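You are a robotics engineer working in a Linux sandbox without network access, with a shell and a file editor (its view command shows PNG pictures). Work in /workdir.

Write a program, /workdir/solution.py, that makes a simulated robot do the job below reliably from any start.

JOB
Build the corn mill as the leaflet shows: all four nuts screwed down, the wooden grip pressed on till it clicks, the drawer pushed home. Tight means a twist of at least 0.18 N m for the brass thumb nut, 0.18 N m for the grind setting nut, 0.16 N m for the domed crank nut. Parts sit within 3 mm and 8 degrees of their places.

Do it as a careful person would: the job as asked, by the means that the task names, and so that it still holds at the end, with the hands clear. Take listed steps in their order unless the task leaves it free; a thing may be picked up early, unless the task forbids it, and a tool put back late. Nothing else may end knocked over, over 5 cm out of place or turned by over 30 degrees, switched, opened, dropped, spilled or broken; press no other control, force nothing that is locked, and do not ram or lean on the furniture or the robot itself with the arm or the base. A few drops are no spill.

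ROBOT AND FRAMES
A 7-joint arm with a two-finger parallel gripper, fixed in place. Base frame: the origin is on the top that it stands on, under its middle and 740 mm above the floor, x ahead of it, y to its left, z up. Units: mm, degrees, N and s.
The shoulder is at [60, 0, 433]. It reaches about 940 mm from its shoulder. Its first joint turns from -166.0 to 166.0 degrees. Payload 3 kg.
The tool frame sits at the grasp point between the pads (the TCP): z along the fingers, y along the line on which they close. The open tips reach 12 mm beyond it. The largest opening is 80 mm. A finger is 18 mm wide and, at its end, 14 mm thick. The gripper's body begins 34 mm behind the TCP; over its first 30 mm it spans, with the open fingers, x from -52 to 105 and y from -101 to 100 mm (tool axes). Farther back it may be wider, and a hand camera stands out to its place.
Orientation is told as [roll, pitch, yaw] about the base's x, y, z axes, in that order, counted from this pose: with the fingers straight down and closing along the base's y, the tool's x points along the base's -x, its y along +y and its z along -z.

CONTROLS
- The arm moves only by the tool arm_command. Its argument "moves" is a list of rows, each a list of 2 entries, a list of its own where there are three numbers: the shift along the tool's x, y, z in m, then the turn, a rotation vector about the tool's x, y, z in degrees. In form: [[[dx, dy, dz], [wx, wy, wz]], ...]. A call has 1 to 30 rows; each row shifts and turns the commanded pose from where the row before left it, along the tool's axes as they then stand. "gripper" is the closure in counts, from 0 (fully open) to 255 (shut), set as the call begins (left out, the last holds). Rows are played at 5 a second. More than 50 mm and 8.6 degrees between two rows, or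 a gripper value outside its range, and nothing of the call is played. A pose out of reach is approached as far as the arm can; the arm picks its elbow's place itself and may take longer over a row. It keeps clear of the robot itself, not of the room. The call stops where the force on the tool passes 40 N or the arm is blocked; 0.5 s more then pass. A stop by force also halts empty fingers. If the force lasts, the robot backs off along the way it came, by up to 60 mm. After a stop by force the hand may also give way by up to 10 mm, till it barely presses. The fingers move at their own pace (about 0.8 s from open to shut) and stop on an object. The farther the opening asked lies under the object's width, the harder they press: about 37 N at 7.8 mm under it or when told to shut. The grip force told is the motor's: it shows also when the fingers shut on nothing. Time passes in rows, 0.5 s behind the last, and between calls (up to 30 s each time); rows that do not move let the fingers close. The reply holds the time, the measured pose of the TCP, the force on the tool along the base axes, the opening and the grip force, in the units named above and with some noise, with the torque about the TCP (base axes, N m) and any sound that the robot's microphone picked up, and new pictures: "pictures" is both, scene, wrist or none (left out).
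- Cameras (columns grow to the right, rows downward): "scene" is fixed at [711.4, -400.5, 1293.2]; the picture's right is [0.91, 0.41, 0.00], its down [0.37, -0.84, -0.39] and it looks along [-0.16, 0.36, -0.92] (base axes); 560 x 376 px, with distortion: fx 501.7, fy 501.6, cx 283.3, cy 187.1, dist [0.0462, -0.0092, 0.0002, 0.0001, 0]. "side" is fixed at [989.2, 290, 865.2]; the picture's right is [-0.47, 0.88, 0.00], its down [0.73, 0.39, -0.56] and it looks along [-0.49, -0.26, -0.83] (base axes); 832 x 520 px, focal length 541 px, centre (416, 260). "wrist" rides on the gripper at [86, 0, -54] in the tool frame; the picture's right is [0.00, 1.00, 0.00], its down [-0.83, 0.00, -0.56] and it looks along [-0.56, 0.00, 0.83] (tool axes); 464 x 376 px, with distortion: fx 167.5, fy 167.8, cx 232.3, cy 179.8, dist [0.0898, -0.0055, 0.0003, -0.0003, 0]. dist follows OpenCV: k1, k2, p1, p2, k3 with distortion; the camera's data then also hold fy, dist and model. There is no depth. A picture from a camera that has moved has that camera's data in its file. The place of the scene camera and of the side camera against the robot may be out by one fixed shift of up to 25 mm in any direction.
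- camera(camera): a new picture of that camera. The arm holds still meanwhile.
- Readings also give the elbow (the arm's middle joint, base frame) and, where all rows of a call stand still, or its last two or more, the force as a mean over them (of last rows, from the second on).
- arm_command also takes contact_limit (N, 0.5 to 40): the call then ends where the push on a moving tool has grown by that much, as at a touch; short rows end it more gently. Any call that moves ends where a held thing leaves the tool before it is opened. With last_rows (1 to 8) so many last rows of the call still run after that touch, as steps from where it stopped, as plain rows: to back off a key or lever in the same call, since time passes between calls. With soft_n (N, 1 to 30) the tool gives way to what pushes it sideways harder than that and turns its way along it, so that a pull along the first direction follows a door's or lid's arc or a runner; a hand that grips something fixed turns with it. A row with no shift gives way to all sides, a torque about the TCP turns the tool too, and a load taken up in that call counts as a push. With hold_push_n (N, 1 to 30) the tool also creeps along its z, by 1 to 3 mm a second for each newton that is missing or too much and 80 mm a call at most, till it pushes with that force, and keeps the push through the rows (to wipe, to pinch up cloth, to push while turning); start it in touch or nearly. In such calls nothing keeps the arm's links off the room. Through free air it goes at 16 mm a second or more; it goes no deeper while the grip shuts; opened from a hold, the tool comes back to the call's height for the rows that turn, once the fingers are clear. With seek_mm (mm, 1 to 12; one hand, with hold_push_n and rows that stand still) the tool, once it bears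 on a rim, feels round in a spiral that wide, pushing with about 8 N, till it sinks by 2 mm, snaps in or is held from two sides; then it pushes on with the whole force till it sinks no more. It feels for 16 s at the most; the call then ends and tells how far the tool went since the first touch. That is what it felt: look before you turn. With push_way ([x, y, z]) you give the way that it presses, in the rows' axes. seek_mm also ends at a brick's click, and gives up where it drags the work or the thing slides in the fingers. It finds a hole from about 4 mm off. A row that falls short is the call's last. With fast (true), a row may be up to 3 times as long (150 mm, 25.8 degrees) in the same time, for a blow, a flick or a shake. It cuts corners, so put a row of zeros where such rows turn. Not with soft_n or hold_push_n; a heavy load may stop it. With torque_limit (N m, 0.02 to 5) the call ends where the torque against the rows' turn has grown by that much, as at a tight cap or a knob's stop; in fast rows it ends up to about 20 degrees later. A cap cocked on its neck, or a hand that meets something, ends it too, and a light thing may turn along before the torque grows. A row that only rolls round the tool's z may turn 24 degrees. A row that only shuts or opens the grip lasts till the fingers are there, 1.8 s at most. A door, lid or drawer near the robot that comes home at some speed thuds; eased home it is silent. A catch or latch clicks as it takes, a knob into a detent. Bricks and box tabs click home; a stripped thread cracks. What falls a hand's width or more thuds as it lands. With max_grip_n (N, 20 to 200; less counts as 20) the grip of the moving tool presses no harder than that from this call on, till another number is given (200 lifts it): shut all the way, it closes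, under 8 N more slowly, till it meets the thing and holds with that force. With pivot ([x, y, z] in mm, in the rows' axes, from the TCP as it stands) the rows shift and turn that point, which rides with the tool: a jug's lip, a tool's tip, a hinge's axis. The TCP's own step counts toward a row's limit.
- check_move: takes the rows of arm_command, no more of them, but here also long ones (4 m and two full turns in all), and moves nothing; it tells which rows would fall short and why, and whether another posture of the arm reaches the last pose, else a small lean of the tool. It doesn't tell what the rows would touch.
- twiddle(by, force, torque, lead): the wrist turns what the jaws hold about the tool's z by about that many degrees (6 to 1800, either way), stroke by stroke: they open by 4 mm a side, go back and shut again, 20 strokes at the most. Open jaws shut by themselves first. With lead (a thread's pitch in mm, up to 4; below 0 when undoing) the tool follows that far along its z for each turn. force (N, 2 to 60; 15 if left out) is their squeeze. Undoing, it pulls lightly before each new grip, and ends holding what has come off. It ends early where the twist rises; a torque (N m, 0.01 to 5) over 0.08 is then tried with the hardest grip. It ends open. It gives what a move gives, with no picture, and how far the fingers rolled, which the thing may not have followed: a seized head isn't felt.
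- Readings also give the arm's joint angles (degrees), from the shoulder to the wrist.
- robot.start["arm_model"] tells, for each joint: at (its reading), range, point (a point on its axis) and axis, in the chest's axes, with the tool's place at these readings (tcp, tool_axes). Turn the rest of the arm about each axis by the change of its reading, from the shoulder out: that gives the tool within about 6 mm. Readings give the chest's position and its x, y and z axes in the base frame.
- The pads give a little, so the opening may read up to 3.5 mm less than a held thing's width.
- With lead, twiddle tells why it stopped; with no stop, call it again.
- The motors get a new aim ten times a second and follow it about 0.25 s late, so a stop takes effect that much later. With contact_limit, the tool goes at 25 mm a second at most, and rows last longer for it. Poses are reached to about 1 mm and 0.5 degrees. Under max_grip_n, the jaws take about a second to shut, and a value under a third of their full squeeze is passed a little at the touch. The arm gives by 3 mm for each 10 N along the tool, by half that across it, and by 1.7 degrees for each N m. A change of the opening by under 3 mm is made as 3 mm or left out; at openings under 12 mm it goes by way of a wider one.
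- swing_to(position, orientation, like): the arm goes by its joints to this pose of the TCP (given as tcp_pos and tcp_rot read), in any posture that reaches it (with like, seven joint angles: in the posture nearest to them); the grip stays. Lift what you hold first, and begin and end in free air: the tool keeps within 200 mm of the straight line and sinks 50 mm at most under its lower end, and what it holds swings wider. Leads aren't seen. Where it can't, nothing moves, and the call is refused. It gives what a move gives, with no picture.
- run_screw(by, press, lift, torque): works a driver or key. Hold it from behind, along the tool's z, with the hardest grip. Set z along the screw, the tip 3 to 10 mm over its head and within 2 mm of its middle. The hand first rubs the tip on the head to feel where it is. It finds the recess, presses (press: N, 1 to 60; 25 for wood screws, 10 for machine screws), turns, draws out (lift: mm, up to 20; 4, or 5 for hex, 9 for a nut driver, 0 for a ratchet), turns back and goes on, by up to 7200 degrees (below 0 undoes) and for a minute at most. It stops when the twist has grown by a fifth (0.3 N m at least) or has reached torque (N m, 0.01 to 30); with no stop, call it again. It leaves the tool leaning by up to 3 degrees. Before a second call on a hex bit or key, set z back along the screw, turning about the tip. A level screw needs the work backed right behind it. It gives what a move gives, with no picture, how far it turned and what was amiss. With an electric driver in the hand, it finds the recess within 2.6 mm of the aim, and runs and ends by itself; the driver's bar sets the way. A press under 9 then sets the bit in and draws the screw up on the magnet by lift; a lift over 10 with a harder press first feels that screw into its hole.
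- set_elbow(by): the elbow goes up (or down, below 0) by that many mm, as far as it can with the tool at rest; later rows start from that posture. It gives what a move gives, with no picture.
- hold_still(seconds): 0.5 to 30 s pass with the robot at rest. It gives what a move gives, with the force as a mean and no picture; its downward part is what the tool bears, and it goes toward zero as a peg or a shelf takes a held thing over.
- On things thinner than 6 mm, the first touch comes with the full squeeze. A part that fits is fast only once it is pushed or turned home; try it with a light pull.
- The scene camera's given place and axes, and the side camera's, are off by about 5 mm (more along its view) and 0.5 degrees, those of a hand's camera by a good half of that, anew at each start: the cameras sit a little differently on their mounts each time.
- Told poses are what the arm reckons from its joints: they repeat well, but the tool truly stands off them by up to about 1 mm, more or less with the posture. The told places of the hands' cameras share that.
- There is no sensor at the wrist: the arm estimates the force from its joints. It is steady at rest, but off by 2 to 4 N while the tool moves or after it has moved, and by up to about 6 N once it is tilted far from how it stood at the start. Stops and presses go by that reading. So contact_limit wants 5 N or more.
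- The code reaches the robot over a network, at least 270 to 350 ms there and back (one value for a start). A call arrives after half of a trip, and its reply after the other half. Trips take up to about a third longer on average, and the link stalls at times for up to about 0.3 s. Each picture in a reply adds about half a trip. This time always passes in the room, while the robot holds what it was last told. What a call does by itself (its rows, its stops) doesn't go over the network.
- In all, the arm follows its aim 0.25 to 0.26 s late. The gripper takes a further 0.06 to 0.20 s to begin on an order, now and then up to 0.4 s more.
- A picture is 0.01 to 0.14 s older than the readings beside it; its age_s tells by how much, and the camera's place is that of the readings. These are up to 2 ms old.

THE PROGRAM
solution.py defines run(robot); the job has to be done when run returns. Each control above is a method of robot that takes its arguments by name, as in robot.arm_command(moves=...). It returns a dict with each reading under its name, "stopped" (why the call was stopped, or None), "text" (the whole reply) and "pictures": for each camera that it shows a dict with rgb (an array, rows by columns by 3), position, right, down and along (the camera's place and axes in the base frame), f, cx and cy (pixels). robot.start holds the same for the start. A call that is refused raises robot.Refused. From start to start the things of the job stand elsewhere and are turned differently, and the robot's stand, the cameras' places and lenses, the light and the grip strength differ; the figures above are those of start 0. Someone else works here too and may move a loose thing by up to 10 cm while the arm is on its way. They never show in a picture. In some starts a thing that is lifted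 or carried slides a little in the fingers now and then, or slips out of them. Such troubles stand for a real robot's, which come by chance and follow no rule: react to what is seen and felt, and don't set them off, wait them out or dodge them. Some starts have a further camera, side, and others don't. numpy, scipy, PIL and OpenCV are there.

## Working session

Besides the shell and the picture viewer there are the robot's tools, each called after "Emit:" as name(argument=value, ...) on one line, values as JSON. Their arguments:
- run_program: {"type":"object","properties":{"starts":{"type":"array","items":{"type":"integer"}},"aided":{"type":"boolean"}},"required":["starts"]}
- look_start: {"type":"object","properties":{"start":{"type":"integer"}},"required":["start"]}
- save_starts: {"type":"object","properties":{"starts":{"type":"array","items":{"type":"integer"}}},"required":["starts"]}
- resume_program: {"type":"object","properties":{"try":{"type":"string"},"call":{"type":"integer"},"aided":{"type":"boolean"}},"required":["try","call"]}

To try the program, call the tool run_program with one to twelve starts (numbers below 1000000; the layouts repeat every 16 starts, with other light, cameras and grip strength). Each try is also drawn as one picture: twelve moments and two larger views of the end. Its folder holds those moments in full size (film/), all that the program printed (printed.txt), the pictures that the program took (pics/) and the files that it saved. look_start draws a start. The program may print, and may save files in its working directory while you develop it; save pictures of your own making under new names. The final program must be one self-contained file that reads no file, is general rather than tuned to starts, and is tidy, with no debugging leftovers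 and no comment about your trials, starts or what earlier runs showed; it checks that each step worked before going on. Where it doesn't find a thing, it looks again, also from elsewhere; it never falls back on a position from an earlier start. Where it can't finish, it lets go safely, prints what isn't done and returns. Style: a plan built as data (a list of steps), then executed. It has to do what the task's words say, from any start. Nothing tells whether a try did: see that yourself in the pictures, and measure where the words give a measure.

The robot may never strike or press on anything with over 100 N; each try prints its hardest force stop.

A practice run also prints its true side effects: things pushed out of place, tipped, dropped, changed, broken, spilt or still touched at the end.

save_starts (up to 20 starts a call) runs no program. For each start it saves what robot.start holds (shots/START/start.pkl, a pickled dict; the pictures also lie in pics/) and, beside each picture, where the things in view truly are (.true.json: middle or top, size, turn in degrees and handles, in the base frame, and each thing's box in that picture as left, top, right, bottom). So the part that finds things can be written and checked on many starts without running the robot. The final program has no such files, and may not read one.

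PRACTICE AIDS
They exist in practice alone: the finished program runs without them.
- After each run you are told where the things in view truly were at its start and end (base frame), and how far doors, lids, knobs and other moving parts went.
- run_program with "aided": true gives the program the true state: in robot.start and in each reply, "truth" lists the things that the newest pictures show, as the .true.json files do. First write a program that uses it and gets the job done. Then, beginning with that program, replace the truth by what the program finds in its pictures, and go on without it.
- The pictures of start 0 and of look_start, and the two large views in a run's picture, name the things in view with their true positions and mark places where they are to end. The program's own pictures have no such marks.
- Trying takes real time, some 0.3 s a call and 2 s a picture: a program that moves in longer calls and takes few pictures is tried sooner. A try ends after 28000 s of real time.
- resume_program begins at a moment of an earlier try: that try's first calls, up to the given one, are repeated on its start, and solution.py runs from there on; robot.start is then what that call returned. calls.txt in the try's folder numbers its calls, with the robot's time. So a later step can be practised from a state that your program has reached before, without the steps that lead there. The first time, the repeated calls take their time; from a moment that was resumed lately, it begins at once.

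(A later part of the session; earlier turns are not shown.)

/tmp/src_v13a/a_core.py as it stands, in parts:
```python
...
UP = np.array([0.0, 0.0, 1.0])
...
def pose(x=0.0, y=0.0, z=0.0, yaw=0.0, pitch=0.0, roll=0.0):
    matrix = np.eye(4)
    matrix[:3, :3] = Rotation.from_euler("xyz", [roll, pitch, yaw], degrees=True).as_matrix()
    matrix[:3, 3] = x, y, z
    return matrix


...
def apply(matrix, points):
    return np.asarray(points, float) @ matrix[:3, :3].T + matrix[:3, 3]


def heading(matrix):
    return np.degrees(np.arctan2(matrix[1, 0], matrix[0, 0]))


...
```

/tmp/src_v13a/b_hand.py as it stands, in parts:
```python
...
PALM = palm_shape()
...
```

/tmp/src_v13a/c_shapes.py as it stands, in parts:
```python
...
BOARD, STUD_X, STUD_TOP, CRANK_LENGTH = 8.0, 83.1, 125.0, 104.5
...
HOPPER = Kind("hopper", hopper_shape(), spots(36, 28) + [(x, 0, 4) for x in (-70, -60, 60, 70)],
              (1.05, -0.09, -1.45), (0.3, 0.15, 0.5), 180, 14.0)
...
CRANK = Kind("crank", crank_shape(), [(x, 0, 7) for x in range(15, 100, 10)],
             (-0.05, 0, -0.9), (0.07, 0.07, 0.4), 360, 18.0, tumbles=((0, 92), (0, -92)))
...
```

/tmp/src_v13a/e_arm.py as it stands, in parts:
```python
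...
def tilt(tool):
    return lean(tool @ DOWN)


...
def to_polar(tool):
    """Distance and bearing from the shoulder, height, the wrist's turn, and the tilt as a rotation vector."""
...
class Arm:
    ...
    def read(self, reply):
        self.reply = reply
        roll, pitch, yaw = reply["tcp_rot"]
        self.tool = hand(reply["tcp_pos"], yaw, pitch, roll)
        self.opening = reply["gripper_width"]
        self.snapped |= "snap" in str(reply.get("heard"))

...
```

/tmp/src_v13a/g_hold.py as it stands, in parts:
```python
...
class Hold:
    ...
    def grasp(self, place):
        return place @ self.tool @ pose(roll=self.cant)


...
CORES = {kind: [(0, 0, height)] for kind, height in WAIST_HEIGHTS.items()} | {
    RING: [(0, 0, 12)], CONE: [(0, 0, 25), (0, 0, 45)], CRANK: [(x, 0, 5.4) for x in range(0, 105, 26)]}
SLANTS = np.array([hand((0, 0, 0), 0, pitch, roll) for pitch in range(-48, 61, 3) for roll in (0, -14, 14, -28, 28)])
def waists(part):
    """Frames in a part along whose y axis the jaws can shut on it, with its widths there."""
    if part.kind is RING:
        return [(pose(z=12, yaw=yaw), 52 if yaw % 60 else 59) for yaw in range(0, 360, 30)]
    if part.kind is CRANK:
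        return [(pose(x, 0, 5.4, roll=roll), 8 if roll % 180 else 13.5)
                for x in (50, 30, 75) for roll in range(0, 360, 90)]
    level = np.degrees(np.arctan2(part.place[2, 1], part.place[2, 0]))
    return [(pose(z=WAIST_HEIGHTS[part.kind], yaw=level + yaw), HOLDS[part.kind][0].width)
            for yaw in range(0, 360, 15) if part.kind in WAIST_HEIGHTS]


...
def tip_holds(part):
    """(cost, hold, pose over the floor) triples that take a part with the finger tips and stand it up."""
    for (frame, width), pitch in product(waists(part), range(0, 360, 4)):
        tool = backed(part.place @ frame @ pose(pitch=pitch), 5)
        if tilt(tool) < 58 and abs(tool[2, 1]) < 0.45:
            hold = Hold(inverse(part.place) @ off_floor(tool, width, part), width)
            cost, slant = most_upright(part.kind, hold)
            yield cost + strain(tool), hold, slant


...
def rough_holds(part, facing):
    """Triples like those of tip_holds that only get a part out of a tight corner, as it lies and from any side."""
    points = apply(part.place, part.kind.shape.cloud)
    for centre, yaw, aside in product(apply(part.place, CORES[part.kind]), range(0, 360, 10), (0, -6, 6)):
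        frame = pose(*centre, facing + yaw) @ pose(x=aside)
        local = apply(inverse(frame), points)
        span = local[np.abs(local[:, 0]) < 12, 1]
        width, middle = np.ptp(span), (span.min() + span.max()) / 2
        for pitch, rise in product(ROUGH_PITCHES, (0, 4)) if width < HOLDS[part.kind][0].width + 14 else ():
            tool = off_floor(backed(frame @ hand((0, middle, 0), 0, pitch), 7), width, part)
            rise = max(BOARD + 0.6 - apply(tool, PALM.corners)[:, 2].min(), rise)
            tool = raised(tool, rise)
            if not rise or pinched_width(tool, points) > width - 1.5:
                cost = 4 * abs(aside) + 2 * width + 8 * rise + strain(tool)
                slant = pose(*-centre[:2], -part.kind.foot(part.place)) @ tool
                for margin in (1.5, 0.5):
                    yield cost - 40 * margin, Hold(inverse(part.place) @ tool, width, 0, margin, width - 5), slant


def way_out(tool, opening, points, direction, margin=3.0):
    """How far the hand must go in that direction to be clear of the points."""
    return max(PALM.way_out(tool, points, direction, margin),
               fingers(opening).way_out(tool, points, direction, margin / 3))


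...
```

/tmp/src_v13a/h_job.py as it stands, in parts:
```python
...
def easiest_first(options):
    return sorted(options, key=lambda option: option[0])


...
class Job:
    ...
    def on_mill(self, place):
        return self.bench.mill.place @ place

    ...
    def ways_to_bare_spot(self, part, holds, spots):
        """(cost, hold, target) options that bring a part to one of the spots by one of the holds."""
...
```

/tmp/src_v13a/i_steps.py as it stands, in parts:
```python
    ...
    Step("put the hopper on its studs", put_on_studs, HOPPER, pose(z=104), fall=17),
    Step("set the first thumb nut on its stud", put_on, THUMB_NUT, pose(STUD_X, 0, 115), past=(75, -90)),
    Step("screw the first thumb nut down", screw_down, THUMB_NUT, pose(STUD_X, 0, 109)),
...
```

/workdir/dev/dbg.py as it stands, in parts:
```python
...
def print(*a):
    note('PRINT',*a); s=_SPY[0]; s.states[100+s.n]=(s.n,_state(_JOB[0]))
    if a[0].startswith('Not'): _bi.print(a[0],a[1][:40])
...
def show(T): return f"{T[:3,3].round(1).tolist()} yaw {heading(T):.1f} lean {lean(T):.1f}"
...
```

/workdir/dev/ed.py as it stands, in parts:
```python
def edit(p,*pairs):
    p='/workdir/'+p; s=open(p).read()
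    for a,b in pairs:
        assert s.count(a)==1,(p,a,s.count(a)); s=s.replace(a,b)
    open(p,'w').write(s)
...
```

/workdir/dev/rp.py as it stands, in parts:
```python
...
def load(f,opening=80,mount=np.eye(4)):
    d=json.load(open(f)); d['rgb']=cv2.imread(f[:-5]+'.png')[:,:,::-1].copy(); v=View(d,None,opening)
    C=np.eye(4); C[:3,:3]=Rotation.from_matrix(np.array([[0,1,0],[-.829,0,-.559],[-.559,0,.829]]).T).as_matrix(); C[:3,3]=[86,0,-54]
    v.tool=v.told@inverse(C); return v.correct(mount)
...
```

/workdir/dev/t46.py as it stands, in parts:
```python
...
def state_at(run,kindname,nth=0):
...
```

```bash
cd /workdir && python3 - <<'E'
import sys; sys.path.insert(0,'dev')
from ed import edit
edit('src/i_steps.py',("pose(STUD_X, 0, 115), past=(75, -90)),","pose(STUD_X, 0, 115)),"))
edit('src/g_hold.py',
('''CRANK: [(x, 0, 5.4) for x in range(0, 105, 26)]}''','''CRANK: [(x, 0, 5.4) for x in range(0, 105, 26)],
    HOPPER: [(-78, 0, 2), (78, 0, 2)]}'''),
('''    if part.kind is CRANK:
''','''    if part.kind is HOPPER:
        return [(pose(*core, roll=roll), 24) for core in CORES[HOPPER] for roll in (0, 180)]
    if part.kind is CRANK:
'''),
('''        if tilt(tool) < 58 and abs(tool[2, 1]) < 0.45:
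''','''        if tilt(tool) < 58 and abs(tool[2, 1]) < 0.45 and PALM.way_out(tool, points, UP, 1) == 0:
'''),
('''    for (frame, width), pitch in product(waists(part), range(0, 360, 4)):''','''    points = apply(part.place, part.kind.shape.cloud)
    for (frame, width), pitch in product(waists(part), range(0, 360, 4)):'''))
E
cat > dev/t56.py <<'E'
exec(open('/workdir/dev/t46.py').read().split("if __name__")[0])
job,part,s=state_at('033_start5','hopper',-1); job.patience=2; b=job.bench
for P in (pose(709,-212,45.5,-2.2,174.4),pose(790,-120,50,20,180),pose(790,-120,8,20,0)):
    part.place=P; t0=time.time()
    for H in (tip_holds(part),rough_holds(part,heading(b.mill.place))):
        o=job.ways_to_bare_spot(part,H,b.spots); print(len(o),round(time.time()-t0))
        for c,h,t in easiest_first(o)[:5]: print('  ',round(c),to_polar(h.grasp(part.place)).round().tolist(),'->',to_polar(job.on_mill(t)@h.tool).round().tolist(),show(t))
E
python3 dev/t56.py; python3 - <<'E'
import pickle
for r in ('033_start5','032_start13'): print(r,[k for k in pickle.load(open(f'/workdir/runs/{r}/states.pkl','rb')) if k>100])
E
grep -n -B1 '^PRINT' runs/033_start5/log.txt | grep -E 'hopper slipped' ; grep -B3 'hopper slipped' runs/033_start5/log.txt | cut -c1-80
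```

```text
27 1
   749 [761.0, -16.0, 55.0, 194.0, -10.0, 41.0] -> [342.0, -22.0, 172.0, 38.0, -51.0, 38.0] [207.2, 16.4, 97.9] yaw 53.9 lean 69.6
   750 [761.0, -16.0, 55.0, 194.0, -10.0, 41.0] -> [275.0, -26.0, 172.0, 42.0, -54.0, 34.0] [277.3, 7.9, 97.9] yaw 53.9 lean 69.6
   751 [761.0, -16.0, 55.0, 194.0, -10.0, 41.0] -> [291.0, -13.0, 172.0, -15.0, -0.0, 64.0] [252.9, -66.1, 97.9] yaw 8.9 lean 69.6
   761 [762.0, -16.0, 54.0, 14.0, -13.0, 53.0] -> [361.0, -12.0, 169.0, 134.0, 50.0, 19.0] [137.0, -99.7, 96.5] yaw -107.4 lean 69.6
   762 [762.0, -16.0, 54.0, 14.0, -13.0, 53.0] -> [326.0, -13.0, 169.0, 135.0, 50.0, 20.0] [172.0, -101.3, 96.5] yaw -107.4 lean 69.6
0 1
28 1
   753 [807.0, -7.0, 53.0, 27.0, 11.0, -21.0] -> [223.0, -18.0, 30.0, 18.0, -16.0, 51.0] [306.7, -75.1, 103.7] yaw -2.3 lean 102.0
   756 [807.0, -7.0, 53.0, 27.0, 11.0, -21.0] -> [724.0, -0.0, 30.0, 135.0, -38.0, -38.0] [-237.2, -102.2, 103.7] yaw 132.7 lean 102.0
   785 [675.0, -12.0, 53.0, 212.0, -13.0, 20.0] -> [223.0, -18.0, 30.0, 18.0, -16.0, 51.0] [306.7, -75.1, 103.7] yaw 177.7 lean 102.0
   788 [675.0, -12.0, 53.0, 212.0, -13.0, 20.0] -> [724.0, -0.0, 30.0, 135.0, -38.0, -38.0] [-237.2, -102.2, 103.7] yaw -47.3 lean 102.0
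   790 [672.0, -13.0, 53.0, 33.0, 4.0, -7.0] -> [342.0, -22.0, 174.0, 38.0, -51.0, 38.0] [157.9, -4.0, 100.4] yaw -11.8 lean 108.5
0 2
0 0
0 0
033_start5 [149, 213, 321, 450, 555, 690, 819, 823]
032_start13 [131, 221, 238, 257, 276, 285]
438:PRINT put the hopper on its studs: the hopper slipped out
#220 arm4 gripper=178 t524 p[652.6,-112.9,250.1] r[-0.2,-0.3,62.3] F[-0.9,0.2,-2
#221 arm1 gripper=255 t525 p[652.8,-112.9,249.7] r[-0.1,-0.3,62.3] F[-1.1,0.0,-2
DROPPED hopper 9 19 [711.0,-133.0,167.0]
PRINT put the hopper on its studs: the hopper slipped out
```

```bash
cd /workdir && md5sum solution.py /tmp/solution_v12_final.py && diff -r /tmp/src_v13a src | head -100; wc -l src/*.py solution.py
```

```text
a6ec2a97c23609a1493719dfa51724fd  solution.py
a6ec2a97c23609a1493719dfa51724fd  /tmp/solution_v12_final.py
diff -r /tmp/src_v13a/g_hold.py src/g_hold.py
50c50,51
<     RING: [(0, 0, 12)], CONE: [(0, 0, 25), (0, 0, 45)], CRANK: [(x, 0, 5.4) for x in range(0, 105, 26)]}
---
>     RING: [(0, 0, 12)], CONE: [(0, 0, 25), (0, 0, 45)], CRANK: [(x, 0, 5.4) for x in range(0, 105, 26)],
>     HOPPER: [(-78, 0, 2), (78, 0, 2)]}
57a59,60
>     if part.kind is HOPPER:
>         return [(pose(*core, roll=roll), 24) for core in CORES[HOPPER] for roll in (0, 180)]
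85a89
>     points = apply(part.place, part.kind.shape.cloud)
88c92
<         if tilt(tool) < 58 and abs(tool[2, 1]) < 0.45:
---
>         if tilt(tool) < 58 and abs(tool[2, 1]) < 0.45 and PALM.way_out(tool, points, UP, 1) == 0:
diff -r /tmp/src_v13a/i_steps.py src/i_steps.py
235c235
<     Step("set the first thumb nut on its stud", put_on, THUMB_NUT, pose(STUD_X, 0, 115), past=(75, -90)),
---
>     Step("set the first thumb nut on its stud", put_on, THUMB_NUT, pose(STUD_X, 0, 115)),
   383 src/a_core.py
    35 src/b_hand.py
   173 src/c_shapes.py
    84 src/d_fit.py
   146 src/d_gfind.py
    95 src/d_hswarm.py
   212 src/e_arm.py
   307 src/f_bench.py
   162 src/g_hold.py
   308 src/h_job.py
   280 src/i_steps.py
  2101 solution.py
  4286 total
```

```bash
cd /workdir && cp /tmp/src_v13a/g_hold.py src/g_hold.py && cat src/h_job.py
```

```text
# ---------------------------------------------------------------- handling parts

def easiest_first(options):
    return sorted(options, key=lambda option: option[0])


def spread_out(options, count=16):
    """The first options whose holds differ from each other by 10 degrees or more."""
    kept = []
    for option in options:
        if all(np.linalg.norm(untwist(inverse(other[1].tool) @ option[1].tool)[3:]) > 10 for other in kept):
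            kept.append(option)
        if len(kept) == count:
            break
    return kept


class Job:
    """The robot at its work: takes parts, brings them to the mill and lets them go.

    A target is the pose at which a part is to be let go, in the mill's frame."""

    def __init__(self, robot):
        self.arm = Arm(robot)
        self.bench = Bench(self.arm)
        self.part = self.hold = self.held = self.source = None
        self.pushed = 0.0  # how far the mill has been pushed aside
        self.patience = 2  # after how many misses a grasp is given up

    def on_mill(self, place):
        return self.bench.mill.place @ place

    def from_mill(self, place):
        return inverse(self.bench.mill.place) @ place

    def tool_for(self, target):
        return self.on_mill(target) @ inverse(self.held)

    def held_place(self):
        return self.from_mill(self.arm.tool @ self.held)

    def is_holding(self):
        return self.part is not None and self.arm.opening > 0.5 * self.hold.width

    def fitted_at(self, step):
        parts = [part for part in self.bench.parts if part.kind is step.kind and part.fitted]
        return min(parts, key=lambda part: gap(part.place, self.on_mill(step.seat)))

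    def ways_to_seat(self, part, step, fall):
        """(cost, hold, target) options with room for the hand, both where the part lies and at its seat."""
        round_part, round_seat = (self.bench.cloud(place, part) for place in (part.place, self.on_mill(step.seat)))
        options, falls = [], {}
        for hold in HOLDS[part.kind]:
            grasp, ways = hold.grasp(part.place), []
            for turn in np.arange(0, 360, part.kind.period or 30) if can_enter(grasp, hold.opening, round_part) else ():
                seat = step.seat @ pose(yaw=turn)
                tool = self.on_mill(seat) @ hold.tool
                key = (tool.round(1) + 0.0).tobytes()
                if key not in falls:
                    falls[key] = way_out(tool, hold.opening, round_seat, UP)
                if falls[key] <= fall:
                    cost = strain(grasp) + strain(tool) + step.fall_cost * falls[key]
                    ways.append((cost, hold, raised(seat, falls[key])))
            options += easiest_first(ways)[:2]
        return options

    def ways_to_bare_spot(self, part, holds, spots):
        """(cost, hold, target) options that bring a part to one of the spots by one of the holds."""
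        shape, points, options = part.kind.shape, self.bench.cloud(part.place, part, reach=FAR), []
        standing = points[points[:, 2] > BOARD]
        fitting = ((cost, hold, slant) for cost, hold, slant in easiest_first(holds)
                   if can_enter(hold.grasp(part.place), hold.opening, points, hold.margin)
                   and self.misses_like(hold.grasp(part.place)) < self.patience)
        for cost, hold, slant in spread_out(fitting):
            tools = sorted((spot @ pose(yaw=yaw) @ slant for spot in spots for yaw in range(0, 360, 45)), key=strain)
            free = (tool for tool in tools if shape.way_out(tool @ inverse(hold.tool), standing, UP, 8) == 0
                    and can_enter(tool, hold.opening, points))
            options += [(cost + strain(tool), hold, self.from_mill(tool @ inverse(hold.tool)))
                        for tool in islice(free, 3)]
        return options

    def misses_like(self, grasp):
        return sum(gap(grasp, miss) < 15 and abs(grasp[:3, 1] @ miss[:3, 1]) > 0.8 for miss in self.bench.misses)

    def choose(self, part, options):
        """The hold and the target of the easiest option within the arm's reach, if need be with no room to spare."""
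        arm, points, barred = self.arm, self.bench.cloud(part.place, part, reach=FAR), set()
        options = [(cost + 80 * misses, hold, target) for cost, hold, target in options
                   if (misses := self.misses_like(hold.grasp(part.place))) < self.patience]
        for spare, (cost, hold, target) in product((14, 0), easiest_first(options)):
            grasp, end = hold.grasp(part.place), self.on_mill(target) @ hold.tool
            near, inwards = backed(grasp, STAND_OFF), pose(*-spare * unit(grasp[:2, 3]))
            lift = [grasp, raised(grasp, 18), raised(backed(grasp, STAND_OFF / 2), 9), near]
            way_in = route(arm.aim, near), [backed(grasp, -4), lift[1], *(inwards @ lift), near]
            if (hold, spare) in barred or not arm.reaches(*way_in):
                barred.add((hold, spare))
                continue
            if arm.reaches(*way_in, carry_path(near, end, hold.opening, part.kind, inverse(hold.tool), points), [end]):
                note("hold", len(options), len(barred), round(cost), to_polar(grasp).round(), hold.cant, "to", to_polar(end).round(), show(target))
                return hold, target
        return None

    def take(self, part, hold):
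        arm, bench = self.arm, self.bench
        part.views = part.views[:3 * part.stray]
        for go, way in ((arm.travel, STAND_OFF), (arm.go, 32)):
            go(backed(hold.grasp(part.place), way), gripper=closure(hold.opening))
            if not bench.sight(part):
                bench.misses += [hold.grasp(part.place)] * part.stray
                raise part.lose("is no longer where it was")
        if part.stray and not part.kind.period:
            _, place = bench.make_out(part)
            if abs(lean(place) - lean(part.place)) > 30:
                part.place, part.views = place, part.views[::-1]
                raise Trouble(f"the {part.kind.name} lies otherwise than it seemed to")
        grasp = hold.grasp(part.place)
        arm.line(grasp, 4, rest=1, contact_limit=8)
        short_by = np.linalg.norm(arm.tool[:3, 3] - grasp[:3, 3])
        is_round_it = short_by < (10 if part.stray else 4)
        if is_round_it:
            arm.jaws(0)
        if not is_round_it or abs(arm.opening - hold.width) > hold.give or arm.opening < 1:
            arm.jaws(hold.opening)
            bench.misses += [grasp] * (2 if short_by > 5 and part.kind in CORES else 1)
            raise part.lose("did not come between the jaws")
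        self.part, self.hold, arm.snapped = part, replace(hold, width=arm.opening), False
        self.held = inverse(arm.tool @ pose(roll=-hold.cant)) @ part.place
        self.held[1, 3] = inverse(hold.tool)[1, 3]
        self.source = arm.tool @ self.held
        note("held", arm.opening, change(inverse(hold.tool), self.held))
        is_free_above = way_out(grasp, hold.opening, bench.cloud(grasp, part), UP) < 5
        if is_free_above:
            arm.line(raised(arm.aim, 18), 6, rest=1)
        if not is_free_above or part.kind.foot(part.place) < CARRY_HEIGHT:
            arm.line(backed(grasp, STAND_OFF), 15, rest=1)

    def set_aside(self, part, away_from=()):
        """Brings a part to a bare spot, as upright as can be; tells whether there was a hold for that."""
        for holds in (tip_holds(part), rough_holds(part, heading(self.bench.mill.place))) if part.kind in CORES else ():
            spots = [spot for spot in self.bench.spots if all(gap(spot, other.middle) > 130 for other in away_from)]
            if choice := self.choose(part, self.ways_to_bare_spot(part, holds, spots)):
                self.take(part, choice[0])
                self.set_down(choice[1])
                return True
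        return False

    def push_mill_from(self, part):
        """Pushes the mill a little away from a part that lies tight against its side; tells whether it did."""
        arm, bench = self.arm, self.bench
        x, y, z = self.from_mill(part.middle)[:3, 3]
        if abs(x) > 125 + part.kind.size / 2 or abs(y) > 100 or z > 45:
            return False
        side, fitted = np.sign(x), [other for other in bench.parts if other.fitted]
        points, beside = bench.cloud(bench.mill.place), bench.cloud(bench.mill.place, part, *fitted)
        ways = [way for way in -side * np.array([30, 24, 18, 12])
                if abs(self.pushed + way) <= 36 and BODY.shape.way_out(self.on_mill(pose(way)), beside, UP, 1) == 0]
        tools = [self.on_mill(hand((side * 118, -4, 82), 85 + 90 * side, pitch)) for pitch in (-12, -16, -20)]
        tools = (tool for tool in tools if can_enter(tool, 0, points, 7) and arm.reaches(route(arm.aim, tool)))
        tool = next(tools, None) if ways else None
        note("make room", ways, tool is not None, round(x), round(y))
        if tool is None:
            return False
        arm.come_down(tool, gripper=255)
        self.pushed += ways[0]
        bench.doubts_mill, bench.misses, part.lost = True, [], True
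        arm.line(self.on_mill(pose(ways[0] - 10 * side) @ self.from_mill(tool)), 1.5, contact_limit=38)
        arm.go(tool)
        bench.follow_mill()
        return True

    def clear_round(self, part):
        """Sets aside a loose part that stands close to the given one, the tallest first; tells whether it did."""
        near = [other for other in self.bench.parts
                if other is not part and not (other.fitted or other.lost) and gap(other.middle, part.middle) < 115]
        for other in sorted(near, key=lambda other: gap(other.middle, part.middle) - 4 * other.middle[2, 3]):
            if self.set_aside(other, [part]):
                self.bench.misses = []
                self.bench.find_again(other)
                return True
        return False

    def fetch(self, step):
        """Takes a part for the step, after standing it up where it lies badly; returns its target."""
        for fall in [step.fall] + 7 * [step.fall + step.fall_at_need]:
            part = self.bench.loose(step.kind)
            self.arm.unwind()
            if self.bench.misses_at(part) > 2 and self.push_mill_from(part):
                continue
            is_on_pin = gap(part.place, self.on_mill(step.seat)) < 12
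            is_ready = lean(part.place) < (50 if part.kind.period >= 180 or is_on_pin else 8)
            if choice := is_ready and self.choose(part, self.ways_to_seat(part, step, fall)):
                self.take(part, choice[0])
                return choice[1]
            if not (self.set_aside(part) or fall < step.fall + step.fall_at_need
                    or self.push_mill_from(part) or self.clear_round(part)):
                break
        self.bench.misses.append(part.middle)
        self.patience += 2
        raise part.lose("lies where the hand cannot get at it")

    def carry(self, target, past=None):
        """Brings the held part to just over the target, if need be past a given spot."""
        arm, part = self.arm, self.part
        points, past = self.bench.cloud(part.place, part, reach=FAR), past and self.on_mill(pose(*past))
        path = carry_path(arm.aim, self.tool_for(target), self.hold.opening, part.kind, self.held, points, past)
        if self.bench.doubts_mill and arm.aim[2, 3] > 120:
            path = route(arm.aim, path[-1])
        probe(self, path)
        if self.is_holding() and not arm.follow(path + path[-1:]) and not arm.reply["stopped"]:
            self.bench.misses.append(self.source @ inverse(self.held))
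            arm.unwind(anyway=True)
            arm.travel(path[-1])
        arm.aim = arm.tool
        if gap(arm.tool, path[-1]) > 10:
            raise Trouble(f"the {part.kind.name} {'did not get there' if self.is_holding() else 'slipped out'}")

    def sight_held(self):
        """Measures the mill, and how the part sits in the fingers, which it may have slid down in."""
        part, kind = self.part, self.part.kind
        part.place = self.arm.tool @ self.held
        view = self.bench.look()
        slack = kind.slack(2, 2, 3, 2) if kind.period >= 180 else kind.slack(0.3, 2, 0, 0.3)
        support, place = fits_along([view], kind.shape, part.place, -UP, slack)[0]
        note("in hand", round(support, 2), change(part.place, place), versus(part), versus(Part(part.kind, place)))
        if support > 0.35:
            part.place, self.held = place, inverse(self.arm.tool) @ place
        self.bench.sight_mill(view, turn=0)

    def align(self, target, hides_mill=False):
        """Brings the held part right over the target, at the height that the hand has."""
        self.sight_held()
        if self.bench.doubts_mill and not hides_mill:
            raise Trouble("the mill is no longer where it was")
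        tool = self.tool_for(target)
        self.arm.move(line_path(self.arm.aim, raised(tool, self.arm.aim[2, 3] - tool[2, 3]), 4, 2))

    def lower(self, height):
        """Lowers the held part till it bears or has that height; tells whether it has."""
        if self.is_holding():
            self.arm.line(raised(self.arm.aim, min(height - self.held_place()[2, 3], 0)), 2, contact_limit=6)
        note("lower", show(self.held_place()), versus(Part(self.part.kind, self.arm.tool @ self.held)))
        return self.held_place()[2, 3] < height + 3 or not self.is_holding()

    def let_go(self):
        arm, part, self.part = self.arm, self.part, None
        part.place, part.views = arm.tool @ self.held, []
        arm.jaws(self.hold.opening)
        arm.go(backed(arm.aim, STAND_OFF), tolerance=40)
        return part

    def set_down(self, target):
        """Sets the held part down, to be looked at and taken anew."""
        self.carry(target)
        tool = self.tool_for(target)
        self.arm.go(raised(tool, 20))
        self.arm.line(tool, 2, contact_limit=6)
        part = self.let_go()
        part.lost = part.stray = True

    def recover(self):
        """Frees the hand after trouble, and brings it up clear of everything."""
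        arm = self.arm
        arm.follow([arm.aim] * 3)
        if self.is_holding():
            self.set_down(self.from_mill(self.source))
        elif self.part is not None:
            part, self.part = self.part, None
            part.place, part.lost, part.stray = part.kind.upright(arm.tool @ self.held, BOARD), True, True
        elif arm.tool[2, 3] < CLEAR_HEIGHT:
            arm.line(backed(arm.aim, STAND_OFF), 5, contact_limit=15)
        arm.come_up()
        arm.unwind()
        if self.bench.mill:
            self.bench.look_over(np.eye(4))

    def withdraw(self):
        """Leaves the hand empty and well above the work; a part still in it is first lowered till it bears."""
        if self.is_holding():
            self.lower(0)
            self.let_go()
        self.arm.come_up()
        self.arm.go(raised(self.arm.aim, 60), tolerance=FAR)

    def sits(self, part, seat, axis=UP, least=0.33, within=3.0):
        """Looks at a part on the mill, in doubt from more sides; tells whether it is all the way on its seat."""
        bench = self.bench
        part.place = self.on_mill(seat)
        views = [bench.look_over(seat)]
        part.place = self.on_mill(seat)
        shape, others, direction = part.kind.shape, bench.others(part), bench.mill.place[:3, :3] @ axis
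        slack = np.r_[0.5 + 1.5 * np.abs(axis @ seat[:3, :3]), 1, 1, 1 if part.kind.period else 0]
        for needed in (0.45, least):
            for support, place in fits_along(views, shape, part.place, direction, slack, others):
                note("seat", part.kind.name, round(support, 2), change(part.place, place), versus(part), round(agreement(views, shape, place, others), 2))
                is_there = support > needed and agreement(views, shape, place, others) > 0.08
                if is_there and part.is_near(place, within, 7):
                    return True
            if len(views) == 1:
                views += bench.close_views(part)
        return False

    def finds_seated(self, step):
        """Whether the step's part, which went astray, is found right on its seat."""
        part = self.bench.loose(step.kind)
        part.fitted = part.is_near(self.on_mill(step.seat), step.within + 1, 7 + step.sag)
        return part.fitted
```

```bash
cd /workdir && cat src/i_steps.py src/g_hold.py
```

```text
# ---------------------------------------------------------------- the steps

FRONT = np.array([0.0, -1.0, 0.0])
THREAD_TURNS = 6.1
PROOF_TORQUE = 0.22


def survey(job, step):
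    job.bench.survey()


def leave_on_seat(job, step, target):
    """Lets the held part go, and counts it as loose again unless it then sits on its seat."""
    least, part = 0.33 if job.is_holding() else 0.42, job.let_go()
    seat = raised(target, step.seat[2, 3] - target[2, 3]) @ pose(pitch=step.sag)
    part.fitted = job.sits(part, seat, least=least, within=step.within) or job.arm.snapped
    if not part.fitted:
        raise part.lose("does not sit on its seat")


def put_on(job, step):
    """Slides a part down over its pin, feeling for the way where it bears."""
    if job.finds_seated(step):
        return
    arm, target = job.arm, job.fetch(step)
    job.carry(target, step.past)
    job.align(target)
    for _ in range(4):
        if job.lower(target[2, 3]):
            break
        arm.follow([arm.aim] * 3, hold_push_n=7, seek_mm=3, push_way=(-arm.aim[2, :3]).tolist())
    if job.is_holding() and job.held_place()[2, 3] > target[2, 3] + (16 if step.fall else 6):
        raise Trouble(f"the {step.kind.name} does not go down")
    leave_on_seat(job, step, target)


def is_over_both_studs(job):
    job.sight_held()
    holes = apply(job.held_place(), [(-STUD_X, 0, 0), (STUD_X, 0, 0)])
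    note("holes", holes.round(1))
    return holes[:, 2].max() < STUD_TOP - 2.5


def put_on_studs(job, step):
    """Lowers the hopper over both studs; where it bears on one, it is lifted and tried again a little aside."""
    if job.finds_seated(step):
        return
    target = job.fetch(step)
    job.carry(target)
    job.align(target)
    job.lower(step.seat[2, 3] + 27)
    for x, y, yaw in ((0, 0, 0), (0, 0, 0), (0, 1, 0), (0, -1, 0), (1, 0, 0), (-1, 0, 0), (0, 0, 0.7), (0, 0, -0.7)):
        job.align(pose(x, y, 0, yaw) @ target, hides_mill=True)
        if job.lower(target[2, 3]) and (not job.is_holding() or is_over_both_studs(job)):
            leave_on_seat(job, step, target)
            return
        job.arm.line(raised(job.arm.aim, max(step.seat[2, 3] + 27 - job.held_place()[2, 3], 4)), 3, contact_limit=15)
    raise Trouble("the hopper does not go over its studs")


def slide_in(job, step):
    """Sets the drawer's back end down on the mill's foot, and slides it in till the foot carries it."""
    arm = job.arm

    def tool_for(y, z, dip=0.0):
        return job.tool_for(pose(0, y, z, roll=-dip))

    job.fetch(step)
    job.carry(pose(0, -225))
    job.align(pose(0, -215), hides_mill=True)
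    for _ in range(3):
        if job.is_holding():
            arm.go(tool_for(-192, 22))
            job.sight_held()
            arm.line(tool_for(-190, 14.5, 1.7), 3, contact_limit=10)
        if job.is_holding():
            entered = tool_for(-160, 14.5, 1.5)
            arm.follow(line_path(arm.aim, entered, 2) + line_path(entered, tool_for(-115, 13), 3), contact_limit=10)
        note("slid", show(job.held_place()))
        if job.held_place()[1, 3] > -135:
            job.let_go().fitted = True
            return
        if job.is_holding():
            arm.line(tool_for(-200, 16), 3, contact_limit=12)
    raise Trouble("the drawer did not go in")


def push_home(job, step):
    """Pushes on the drawer's front, with a finger on each side of its knob."""
    arm = job.arm

    def tool_at(y, z=54):
        return job.on_mill(hand((0, y, z), 90, -10))

    arm.come_down(tool_at(-170, 110), gripper=closure(40))
    arm.line(tool_at(-170), 5, contact_limit=10)
    for limit in (9, 9, 13):
        arm.line(tool_at(-78), 3, contact_limit=limit)
        note("pushed", job.from_mill(arm.tool)[:3, 3].round(1))
        if job.from_mill(arm.tool)[1, 3] > -86:
            break
        arm.go(tool_at(job.from_mill(arm.tool)[1, 3] - 4))
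    arm.move(line_path(arm.aim, tool_at(-150)) + line_path(tool_at(-150), tool_at(-150, 110)))
    if not job.sits(job.fitted_at(step), step.seat, FRONT):
        raise Trouble("the drawer is not home")


def widest_swing(points, place, opening):
    """How far the hand can turn a nut in one stroke without meeting anything, and the yaw to begin at."""
    best, swing = (0, 0), -5
    for spin in range(-100, 201, 5):
        yaw = bearing(place[:3, 3]) + spin
        swing = swing + 5 if can_enter(hand(place[:3, 3], yaw), opening + 5, points) else -5
        if best[0] < swing <= 235:
            best = swing, yaw
    return min(best[0], 180), best[1]


def stroke(arm, start, swing, opening, step):
    """Turns the nut between the jaws and goes back; returns the angle, and whether the nut seemed to resist."""
    resisted = not arm.follow(arm.rolling(swing, step.lead), gripper=255, torque_limit=0.25, max_grip_n=step.squeeze)
    angle = wrap(heading(inverse(start) @ arm.tool) - 90) + 90
    back = arm.rolling(-angle, step.lead)
    arm.follow(back + line_path(back[-1], start), gripper=closure(opening), max_grip_n=200)
    return angle, resisted


def tighten(arm, start, opening, step):
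    """Tells whether the nut stands the proof torque; if so, it is turned on till the jaws slip over its flats."""
    arm.go(start @ pose(yaw=5))
    tight = "rose to the torque" in arm.call("twiddle", by=28, force=60, torque=PROOF_TORQUE)["text"]
    arm.go(start, gripper=closure(opening))
    if tight:
        path = line_path(arm.aim, arm.aim @ pose(yaw=40), turn=4)
        arm.follow([arm.aim, *path], gripper=255, max_grip_n=step.squeeze)
        arm.follow([arm.aim], gripper=closure(opening), max_grip_n=200)
    return tight


def screw_down(job, step):
    """Runs a nut down its thread stroke by stroke, and tightens it."""
    arm, part, width = job.arm, job.fitted_at(step), HOLDS[step.kind][0].width
    opening, middle = round(width + 9), raised(step.seat, 15.5)
    swing, yaw = widest_swing(job.bench.cloud(part.place, part), job.on_mill(middle), opening)
    note("swing", round(yaw - heading(job.bench.mill.place)) % 360, swing)
    if swing < 25:
        raise Trouble(f"the hand has no room to turn the {part.kind.name}")
    start = hand(job.on_mill(middle)[:3, 3], yaw)
    arm.come_down(backed(start, 30), gripper=closure(opening))
    if not arm.line(start, 4, contact_limit=8):
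        raise Trouble(f"the fingers met something on the way to the {part.kind.name}")
    arm.follow([arm.aim], gripper=255, max_grip_n=step.squeeze)
    if abs(arm.opening - width) > 4:
        arm.follow([arm.aim], gripper=closure(opening), max_grip_n=200)
        raise Trouble(f"the {part.kind.name} is not between the jaws")
    turns, balks, tight = 0.0, 0, False
    while not tight and turns < THREAD_TURNS + 1.5:
        angle, resisted = stroke(arm, start, swing, opening, step)
        turns, balks = turns + max(angle, 20) / 360, (balks + 1) * resisted
        tight = (balks > 2 or turns + balks / 2 > THREAD_TURNS + 0.3) and tighten(arm, start, opening, step)
    note("run down after", round(turns, 1))
    arm.go(backed(arm.aim, 50))
    if not (job.sits(part, step.seat, least=0.25) and tight):
        raise Trouble(f"the {part.kind.name} is not {'down' if tight else 'tight'}")


def over_crank(job, point, opening, *but):
    """The easiest upright pose of the hand at a point of the mill, with its jaws across the crank."""
    points = job.bench.cloud(job.on_mill(pose(*point)), *but)
    tools = [job.on_mill(hand(point, yaw, pitch)) for yaw in (270, 90) for pitch in (0, 15, -15, 30)]
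    return min(tools, key=lambda tool: strain(tool) + 200 * (not can_enter(tool, opening, points)))


def pinch(job, part, point):
    """Shuts the jaws across the crank's far end, which brings the crank to the middle of its play."""
    arm, tool = job.arm, job.from_mill(over_crank(job, point, 50, part))
    arm.come_down(backed(job.on_mill(tool), 45), gripper=closure(50))
    job.bench.sight_mill(job.bench.look())
    if not job.bench.doubts_mill and arm.line(job.on_mill(tool), 4, contact_limit=8):
        arm.follow([arm.aim] * 4, gripper=255)
        arm.jaws(50)
    arm.go(backed(arm.aim, 45))


def straighten(job, step):
    part = job.fitted_at(step)
    pinch(job, part, apply(step.seat, (CRANK_LENGTH, 0, 14)))
    if not job.sits(part, step.seat):
        raise Trouble("the crank does not point to the back")


def press_on(job, step):
    """Presses on the grip's top with the shut fingers, harder each time, till it clicks."""
    arm, part = job.arm, job.fitted_at(step)
    top = over_crank(job, apply(step.seat, (0, 0, 38.5 + 12)), 0, part)
    arm.travel(raised(top, 25), gripper=255)
    for limit in (18, 28, 35):
        if not arm.snapped:
            arm.line(raised(top, -16), 1, contact_limit=limit)
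            note("pressed", arm.reply["wrist_force"], change(top, arm.tool))
            arm.go(raised(top, 15))
    if not arm.snapped:
        raise Trouble("the grip has not clicked")
    if not job.sits(part, step.seat):
        pinch(job, part, apply(step.seat, (0, 0, 26)))
        raise Trouble("the grip is not at its place")


@dataclass(frozen=True, eq=False)
class Step:
    name: str
    action: Callable
    kind: Kind = None
    seat: np.ndarray = None  # where the part is to be after the step, in the mill's frame
    within: float = 3.0  # how far off its seat the pictures may put it
    past: tuple = None  # a spot to carry it past, which keeps it from being over the open hopper
    fall: float = 0.0  # how far it may slide down by itself where the hand cannot follow
    fall_at_need: float = 0.0  # how much farther, once no better hold is to be had
    fall_cost: float = 0.1
    sag: float = 0.0  # how far it tips by its own weight once it is let go
    lead: float = 1.0
    squeeze: float = 30.0  # the grip with which the jaws slip on a nut before its thread comes to harm


PLAN = [
    Step("find the mill and its parts", survey),
    Step("slide the drawer in", slide_in, DRAWER, pose(0, -115, 12)),
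    Step("push the drawer home", push_home, DRAWER, pose(0, -65.3, 12)),
    Step("put the spring on the spindle", put_on, SPRING, pose(z=80), within=7, fall=75),
    Step("put the ring burr in its socket", put_on, RING, pose(z=80), fall=20, fall_at_need=40, fall_cost=2.0),
    Step("put the cone burr on the spindle", put_on, CONE, pose(z=96), fall=20),
    Step("put the hopper on its studs", put_on_studs, HOPPER, pose(z=104), fall=17),
    Step("set the first thumb nut on its stud", put_on, THUMB_NUT, pose(STUD_X, 0, 115)),
    Step("screw the first thumb nut down", screw_down, THUMB_NUT, pose(STUD_X, 0, 109)),
    Step("set the second thumb nut on its stud", put_on, THUMB_NUT, pose(-STUD_X, 0, 115), past=(-55, -100)),
    Step("screw the second thumb nut down", screw_down, THUMB_NUT, pose(-STUD_X, 0, 109)),
    Step("set the grind nut on the spindle", put_on, GRIND_NUT, pose(z=158)),
    Step("screw the grind nut down", screw_down, GRIND_NUT, pose(z=149.3), lead=1.5, squeeze=22),
    Step("put the crank on the square", put_on, CRANK, pose(z=168, yaw=90), sag=8),
    Step("set the domed nut on the spindle", put_on, DOMED_NUT, pose(z=184)),
    Step("screw the domed nut down", screw_down, DOMED_NUT, pose(z=178)),
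    Step("straighten the crank", straighten, CRANK, pose(z=168, yaw=90)),
    Step("set the grip on the crank's pin", put_on, GRIP, pose(0, CRANK_LENGTH, 180)),
    Step("press the grip on", press_on, GRIP, pose(0, CRANK_LENGTH, 177.5)),
]
ATTEMPTS = 9


def tries(job, name, action):
    """Runs an action; tells whether it went without trouble."""
    try:
        action()
        return True
    except (Trouble, ValueError, job.arm.robot.Refused) as trouble:
        print(f"{name}: {trouble}")
        return False


def carry_out(job, step):
    """Does a step, beginning it anew after trouble; tells whether it got done."""
    job.bench.trusts_mill = False
    for _ in range(ATTEMPTS):
        tries(job, "unwind the arm", job.arm.unwind)
        if tries(job, step.name, lambda: step.action(job, step)):
            return True
        if not any(tries(job, "free the hand", job.recover) for _ in range(3)):
            break
    return False


def run(robot):
    job = Job(robot)
    for number, step in enumerate(PLAN):
        begin(job, step)
        if not carry_out(job, step):
            print("Not done:", "; ".join(step.name for step in PLAN[number:]))
            break
    tries(job, "withdraw", job.withdraw)


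# ---------------------------------------------------------------- ways to hold the parts

PITCHES = (0, 15, -15, 30, -30, 42, 52)
ROUGH_PITCHES = (-32, -28, *range(-24, 57, 8))
CARRY_HEIGHT = 66.0  # clears all that stands loose on the table
STAND_OFF = 70.0


@dataclass(frozen=True, eq=False)
class Hold:
    tool: np.ndarray  # the tool's pose in the part's frame
    width: float  # what the jaws read when they hold it
    cant: float = 0.0  # how far the hand leans across a wall, which the part follows as the jaws shut
    margin: float = 3.0  # how much room the hand leaves round itself
    give: float = 3.0  # how far the jaws' reading may be off the width

    @property
    def opening(self):
        return round(self.width + 3 + 3.3 * self.margin)

    def grasp(self, place):
        return place @ self.tool @ pose(roll=self.cant)


def holds_across(width, height, x=0.0, yaws=range(0, 360, 30)):
    """Holds that take a part between the jaws, with the finger tips just above its foot at the lowest."""
    def lowest(pitch):
        return 1.5 + 12.5 * np.cos(np.radians(pitch)) + 9.5 * np.sin(np.radians(abs(pitch)))
    return [Hold(hand((x, 0, max(height, lowest(pitch))), yaw, pitch), width) for yaw in yaws for pitch in PITCHES]


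HOLDS = {
    DRAWER: [Hold(hand((side * 41.2, 20, 39), 90), 4.5, cant)
             for side in (-1, 1) for cant in (0, -8, 8, -14, 14, -20, 20, -28, 28)],
    SPRING: holds_across(17, 0),
    RING: holds_across(52, 24, yaws=range(30, 360, 60)),
    CONE: holds_across(17, 52),
    HOPPER: [Hold(pose(yaw=turn) @ hand((44.6, 0, 43), yaw, pitch), 3.0)
             for turn in range(0, 360, 30) for yaw in (90, 270) for pitch in (0, -25, 25)],
    THUMB_NUT: holds_across(24.5, 16),
    GRIND_NUT: holds_across(40, 0),
    CRANK: holds_across(13.5, 0, 24, (0, 180)),
    DOMED_NUT: holds_across(23, 0),
    GRIP: holds_across(27.5, 28),
}
WAIST_HEIGHTS = {SPRING: 8, CONE: 42, THUMB_NUT: 11, GRIND_NUT: 9.5, DOMED_NUT: 10, GRIP: 25}
CORES = {kind: [(0, 0, height)] for kind, height in WAIST_HEIGHTS.items()} | {
    RING: [(0, 0, 12)], CONE: [(0, 0, 25), (0, 0, 45)], CRANK: [(x, 0, 5.4) for x in range(0, 105, 26)]}
SLANTS = np.array([hand((0, 0, 0), 0, pitch, roll) for pitch in range(-48, 61, 3) for roll in (0, -14, 14, -28, 28)])


def waists(part):
    """Frames in a part along whose y axis the jaws can shut on it, with its widths there."""
    if part.kind is RING:
        return [(pose(z=12, yaw=yaw), 52 if yaw % 60 else 59) for yaw in range(0, 360, 30)]
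    if part.kind is CRANK:
        return [(pose(x, 0, 5.4, roll=roll), 8 if roll % 180 else 13.5)
                for x in (50, 30, 75) for roll in range(0, 360, 90)]
    level = np.degrees(np.arctan2(part.place[2, 1], part.place[2, 0]))
    return [(pose(z=WAIST_HEIGHTS[part.kind], yaw=level + yaw), HOLDS[part.kind][0].width)
            for yaw in range(0, 360, 15) if part.kind in WAIST_HEIGHTS]


def most_upright(kind, hold):
    """How the hand sets a part down as upright as the floor lets it, as (cost, the tool's pose over the floor)."""
    ups, held = SLANTS[:, 2, :3], inverse(hold.tool)
    palm, tips, foot = (-(points @ ups.T).min(axis=0) for points in
                        (PALM.corners, fingers(hold.opening).corners, apply(held, kind.shape.corners)))
    heights = np.max([palm + 3.1, tips + 1, foot], axis=0)
    cosines = np.abs(ups @ held[:3, 2]) if kind.two_faced else ups @ held[:3, 2]
    leans, tilts = np.degrees(np.arccos(np.clip([cosines, -ups[:, 2]], -1, 1)))
    costs = 6 * np.maximum(leans, 5) + tilts + (heights - foot) ** 2
    return costs.min(), raised(SLANTS[costs.argmin()], heights[costs.argmin()])


def off_floor(tool, width, part):
    """The tool's pose, raised as far as the open fingers need to clear what the part lies on."""
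    tips = apply(tool, fingers(round(width + 13)).corners)[:, 2].min()
    return raised(tool, max(part.kind.foot(part.place) + 2 - tips, 0))


def tip_holds(part):
    """(cost, hold, pose over the floor) triples that take a part with the finger tips and stand it up."""
    for (frame, width), pitch in product(waists(part), range(0, 360, 4)):
        tool = backed(part.place @ frame @ pose(pitch=pitch), 5)
        if tilt(tool) < 58 and abs(tool[2, 1]) < 0.45:
            hold = Hold(inverse(part.place) @ off_floor(tool, width, part), width)
            cost, slant = most_upright(part.kind, hold)
            yield cost + strain(tool), hold, slant


def pinched_width(tool, points):
    """How wide the points are where the finger tips would shut on them."""
    x, y, z = apply(inverse(tool), points).T
    between = y[(np.abs(x) < 9) & (z < 10)]
    return np.ptp(between) if len(between) else 0.0


def rough_holds(part, facing):
    """Triples like those of tip_holds that only get a part out of a tight corner, as it lies and from any side."""
    points = apply(part.place, part.kind.shape.cloud)
    for centre, yaw, aside in product(apply(part.place, CORES[part.kind]), range(0, 360, 10), (0, -6, 6)):
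        frame = pose(*centre, facing + yaw) @ pose(x=aside)
        local = apply(inverse(frame), points)
        span = local[np.abs(local[:, 0]) < 12, 1]
        width, middle = np.ptp(span), (span.min() + span.max()) / 2
        for pitch, rise in product(ROUGH_PITCHES, (0, 4)) if width < HOLDS[part.kind][0].width + 14 else ():
            tool = off_floor(backed(frame @ hand((0, middle, 0), 0, pitch), 7), width, part)
            rise = max(BOARD + 0.6 - apply(tool, PALM.corners)[:, 2].min(), rise)
            tool = raised(tool, rise)
            if not rise or pinched_width(tool, points) > width - 1.5:
                cost = 4 * abs(aside) + 2 * width + 8 * rise + strain(tool)
                slant = pose(*-centre[:2], -part.kind.foot(part.place)) @ tool
                for margin in (1.5, 0.5):
                    yield cost - 40 * margin, Hold(inverse(part.place) @ tool, width, 0, margin, width - 5), slant


def way_out(tool, opening, points, direction, margin=3.0):
    """How far the hand must go in that direction to be clear of the points."""
    return max(PALM.way_out(tool, points, direction, margin),
               fingers(opening).way_out(tool, points, direction, margin / 3))


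def can_enter(tool, opening, points, margin=3.0):
    """Whether the hand can come down to its stand-off, and go in from there."""
    return (apply(tool, PALM.corners)[:, 2].min() > BOARD + margin
            and way_out(tool, opening, points, -tool[:3, 2], margin) == 0
            and way_out(backed(tool, STAND_OFF), opening, points, UP) == 0)


def carry_path(start, end, opening, kind, held, points, past=None):
    """The way that takes a held part from one pose to just over another, no higher than it need be."""
    path, heights = [start, *arc_path(start, end, 10, 2.5)], []
    if past is not None:
        nearest = min(path, key=lambda tool: gap(tool, past))
        bend = pose(*(past - nearest)[:2, 3]) @ nearest
        path = [start, *arc_path(start, bend, 10, 2.5), *arc_path(bend, end, 10, 2.5)]
    for tool in path:
        tool = raised(tool, CARRY_HEIGHT - kind.foot(tool @ held))
        heights.append(tool[2, 3] + rise_over([*hand_bodies(tool, opening), (kind.shape, tool @ held)], points))
    heights[0] = max(heights[0], start[2, 3])
    heights = np.minimum(np.maximum.accumulate(heights), np.maximum.accumulate(heights[::-1])[::-1])
    apart = np.abs(np.subtract.outer(*2 * [np.arange(len(path))]))
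    heights = (heights - 20 * np.maximum(apart - 1, 0)).max(axis=1)
    path = [raised(tool, height - tool[2, 3]) for tool, height in zip(path, heights)]
    return line_path(start, path[0], 40) + thinned(path)


def thinned(path):
    """The poses of a fine path that make rows of a steady, gentle pace."""
    kept = path[:1]
    for tool, following in zip(path, path[1:]):
        step = untwist(inverse(kept[-1]) @ following)
        if np.linalg.norm(step[:3]) > 23 or np.linalg.norm(step[3:]) > 8:
            kept.append(tool)
    return kept[1:] + path[-1:]
```

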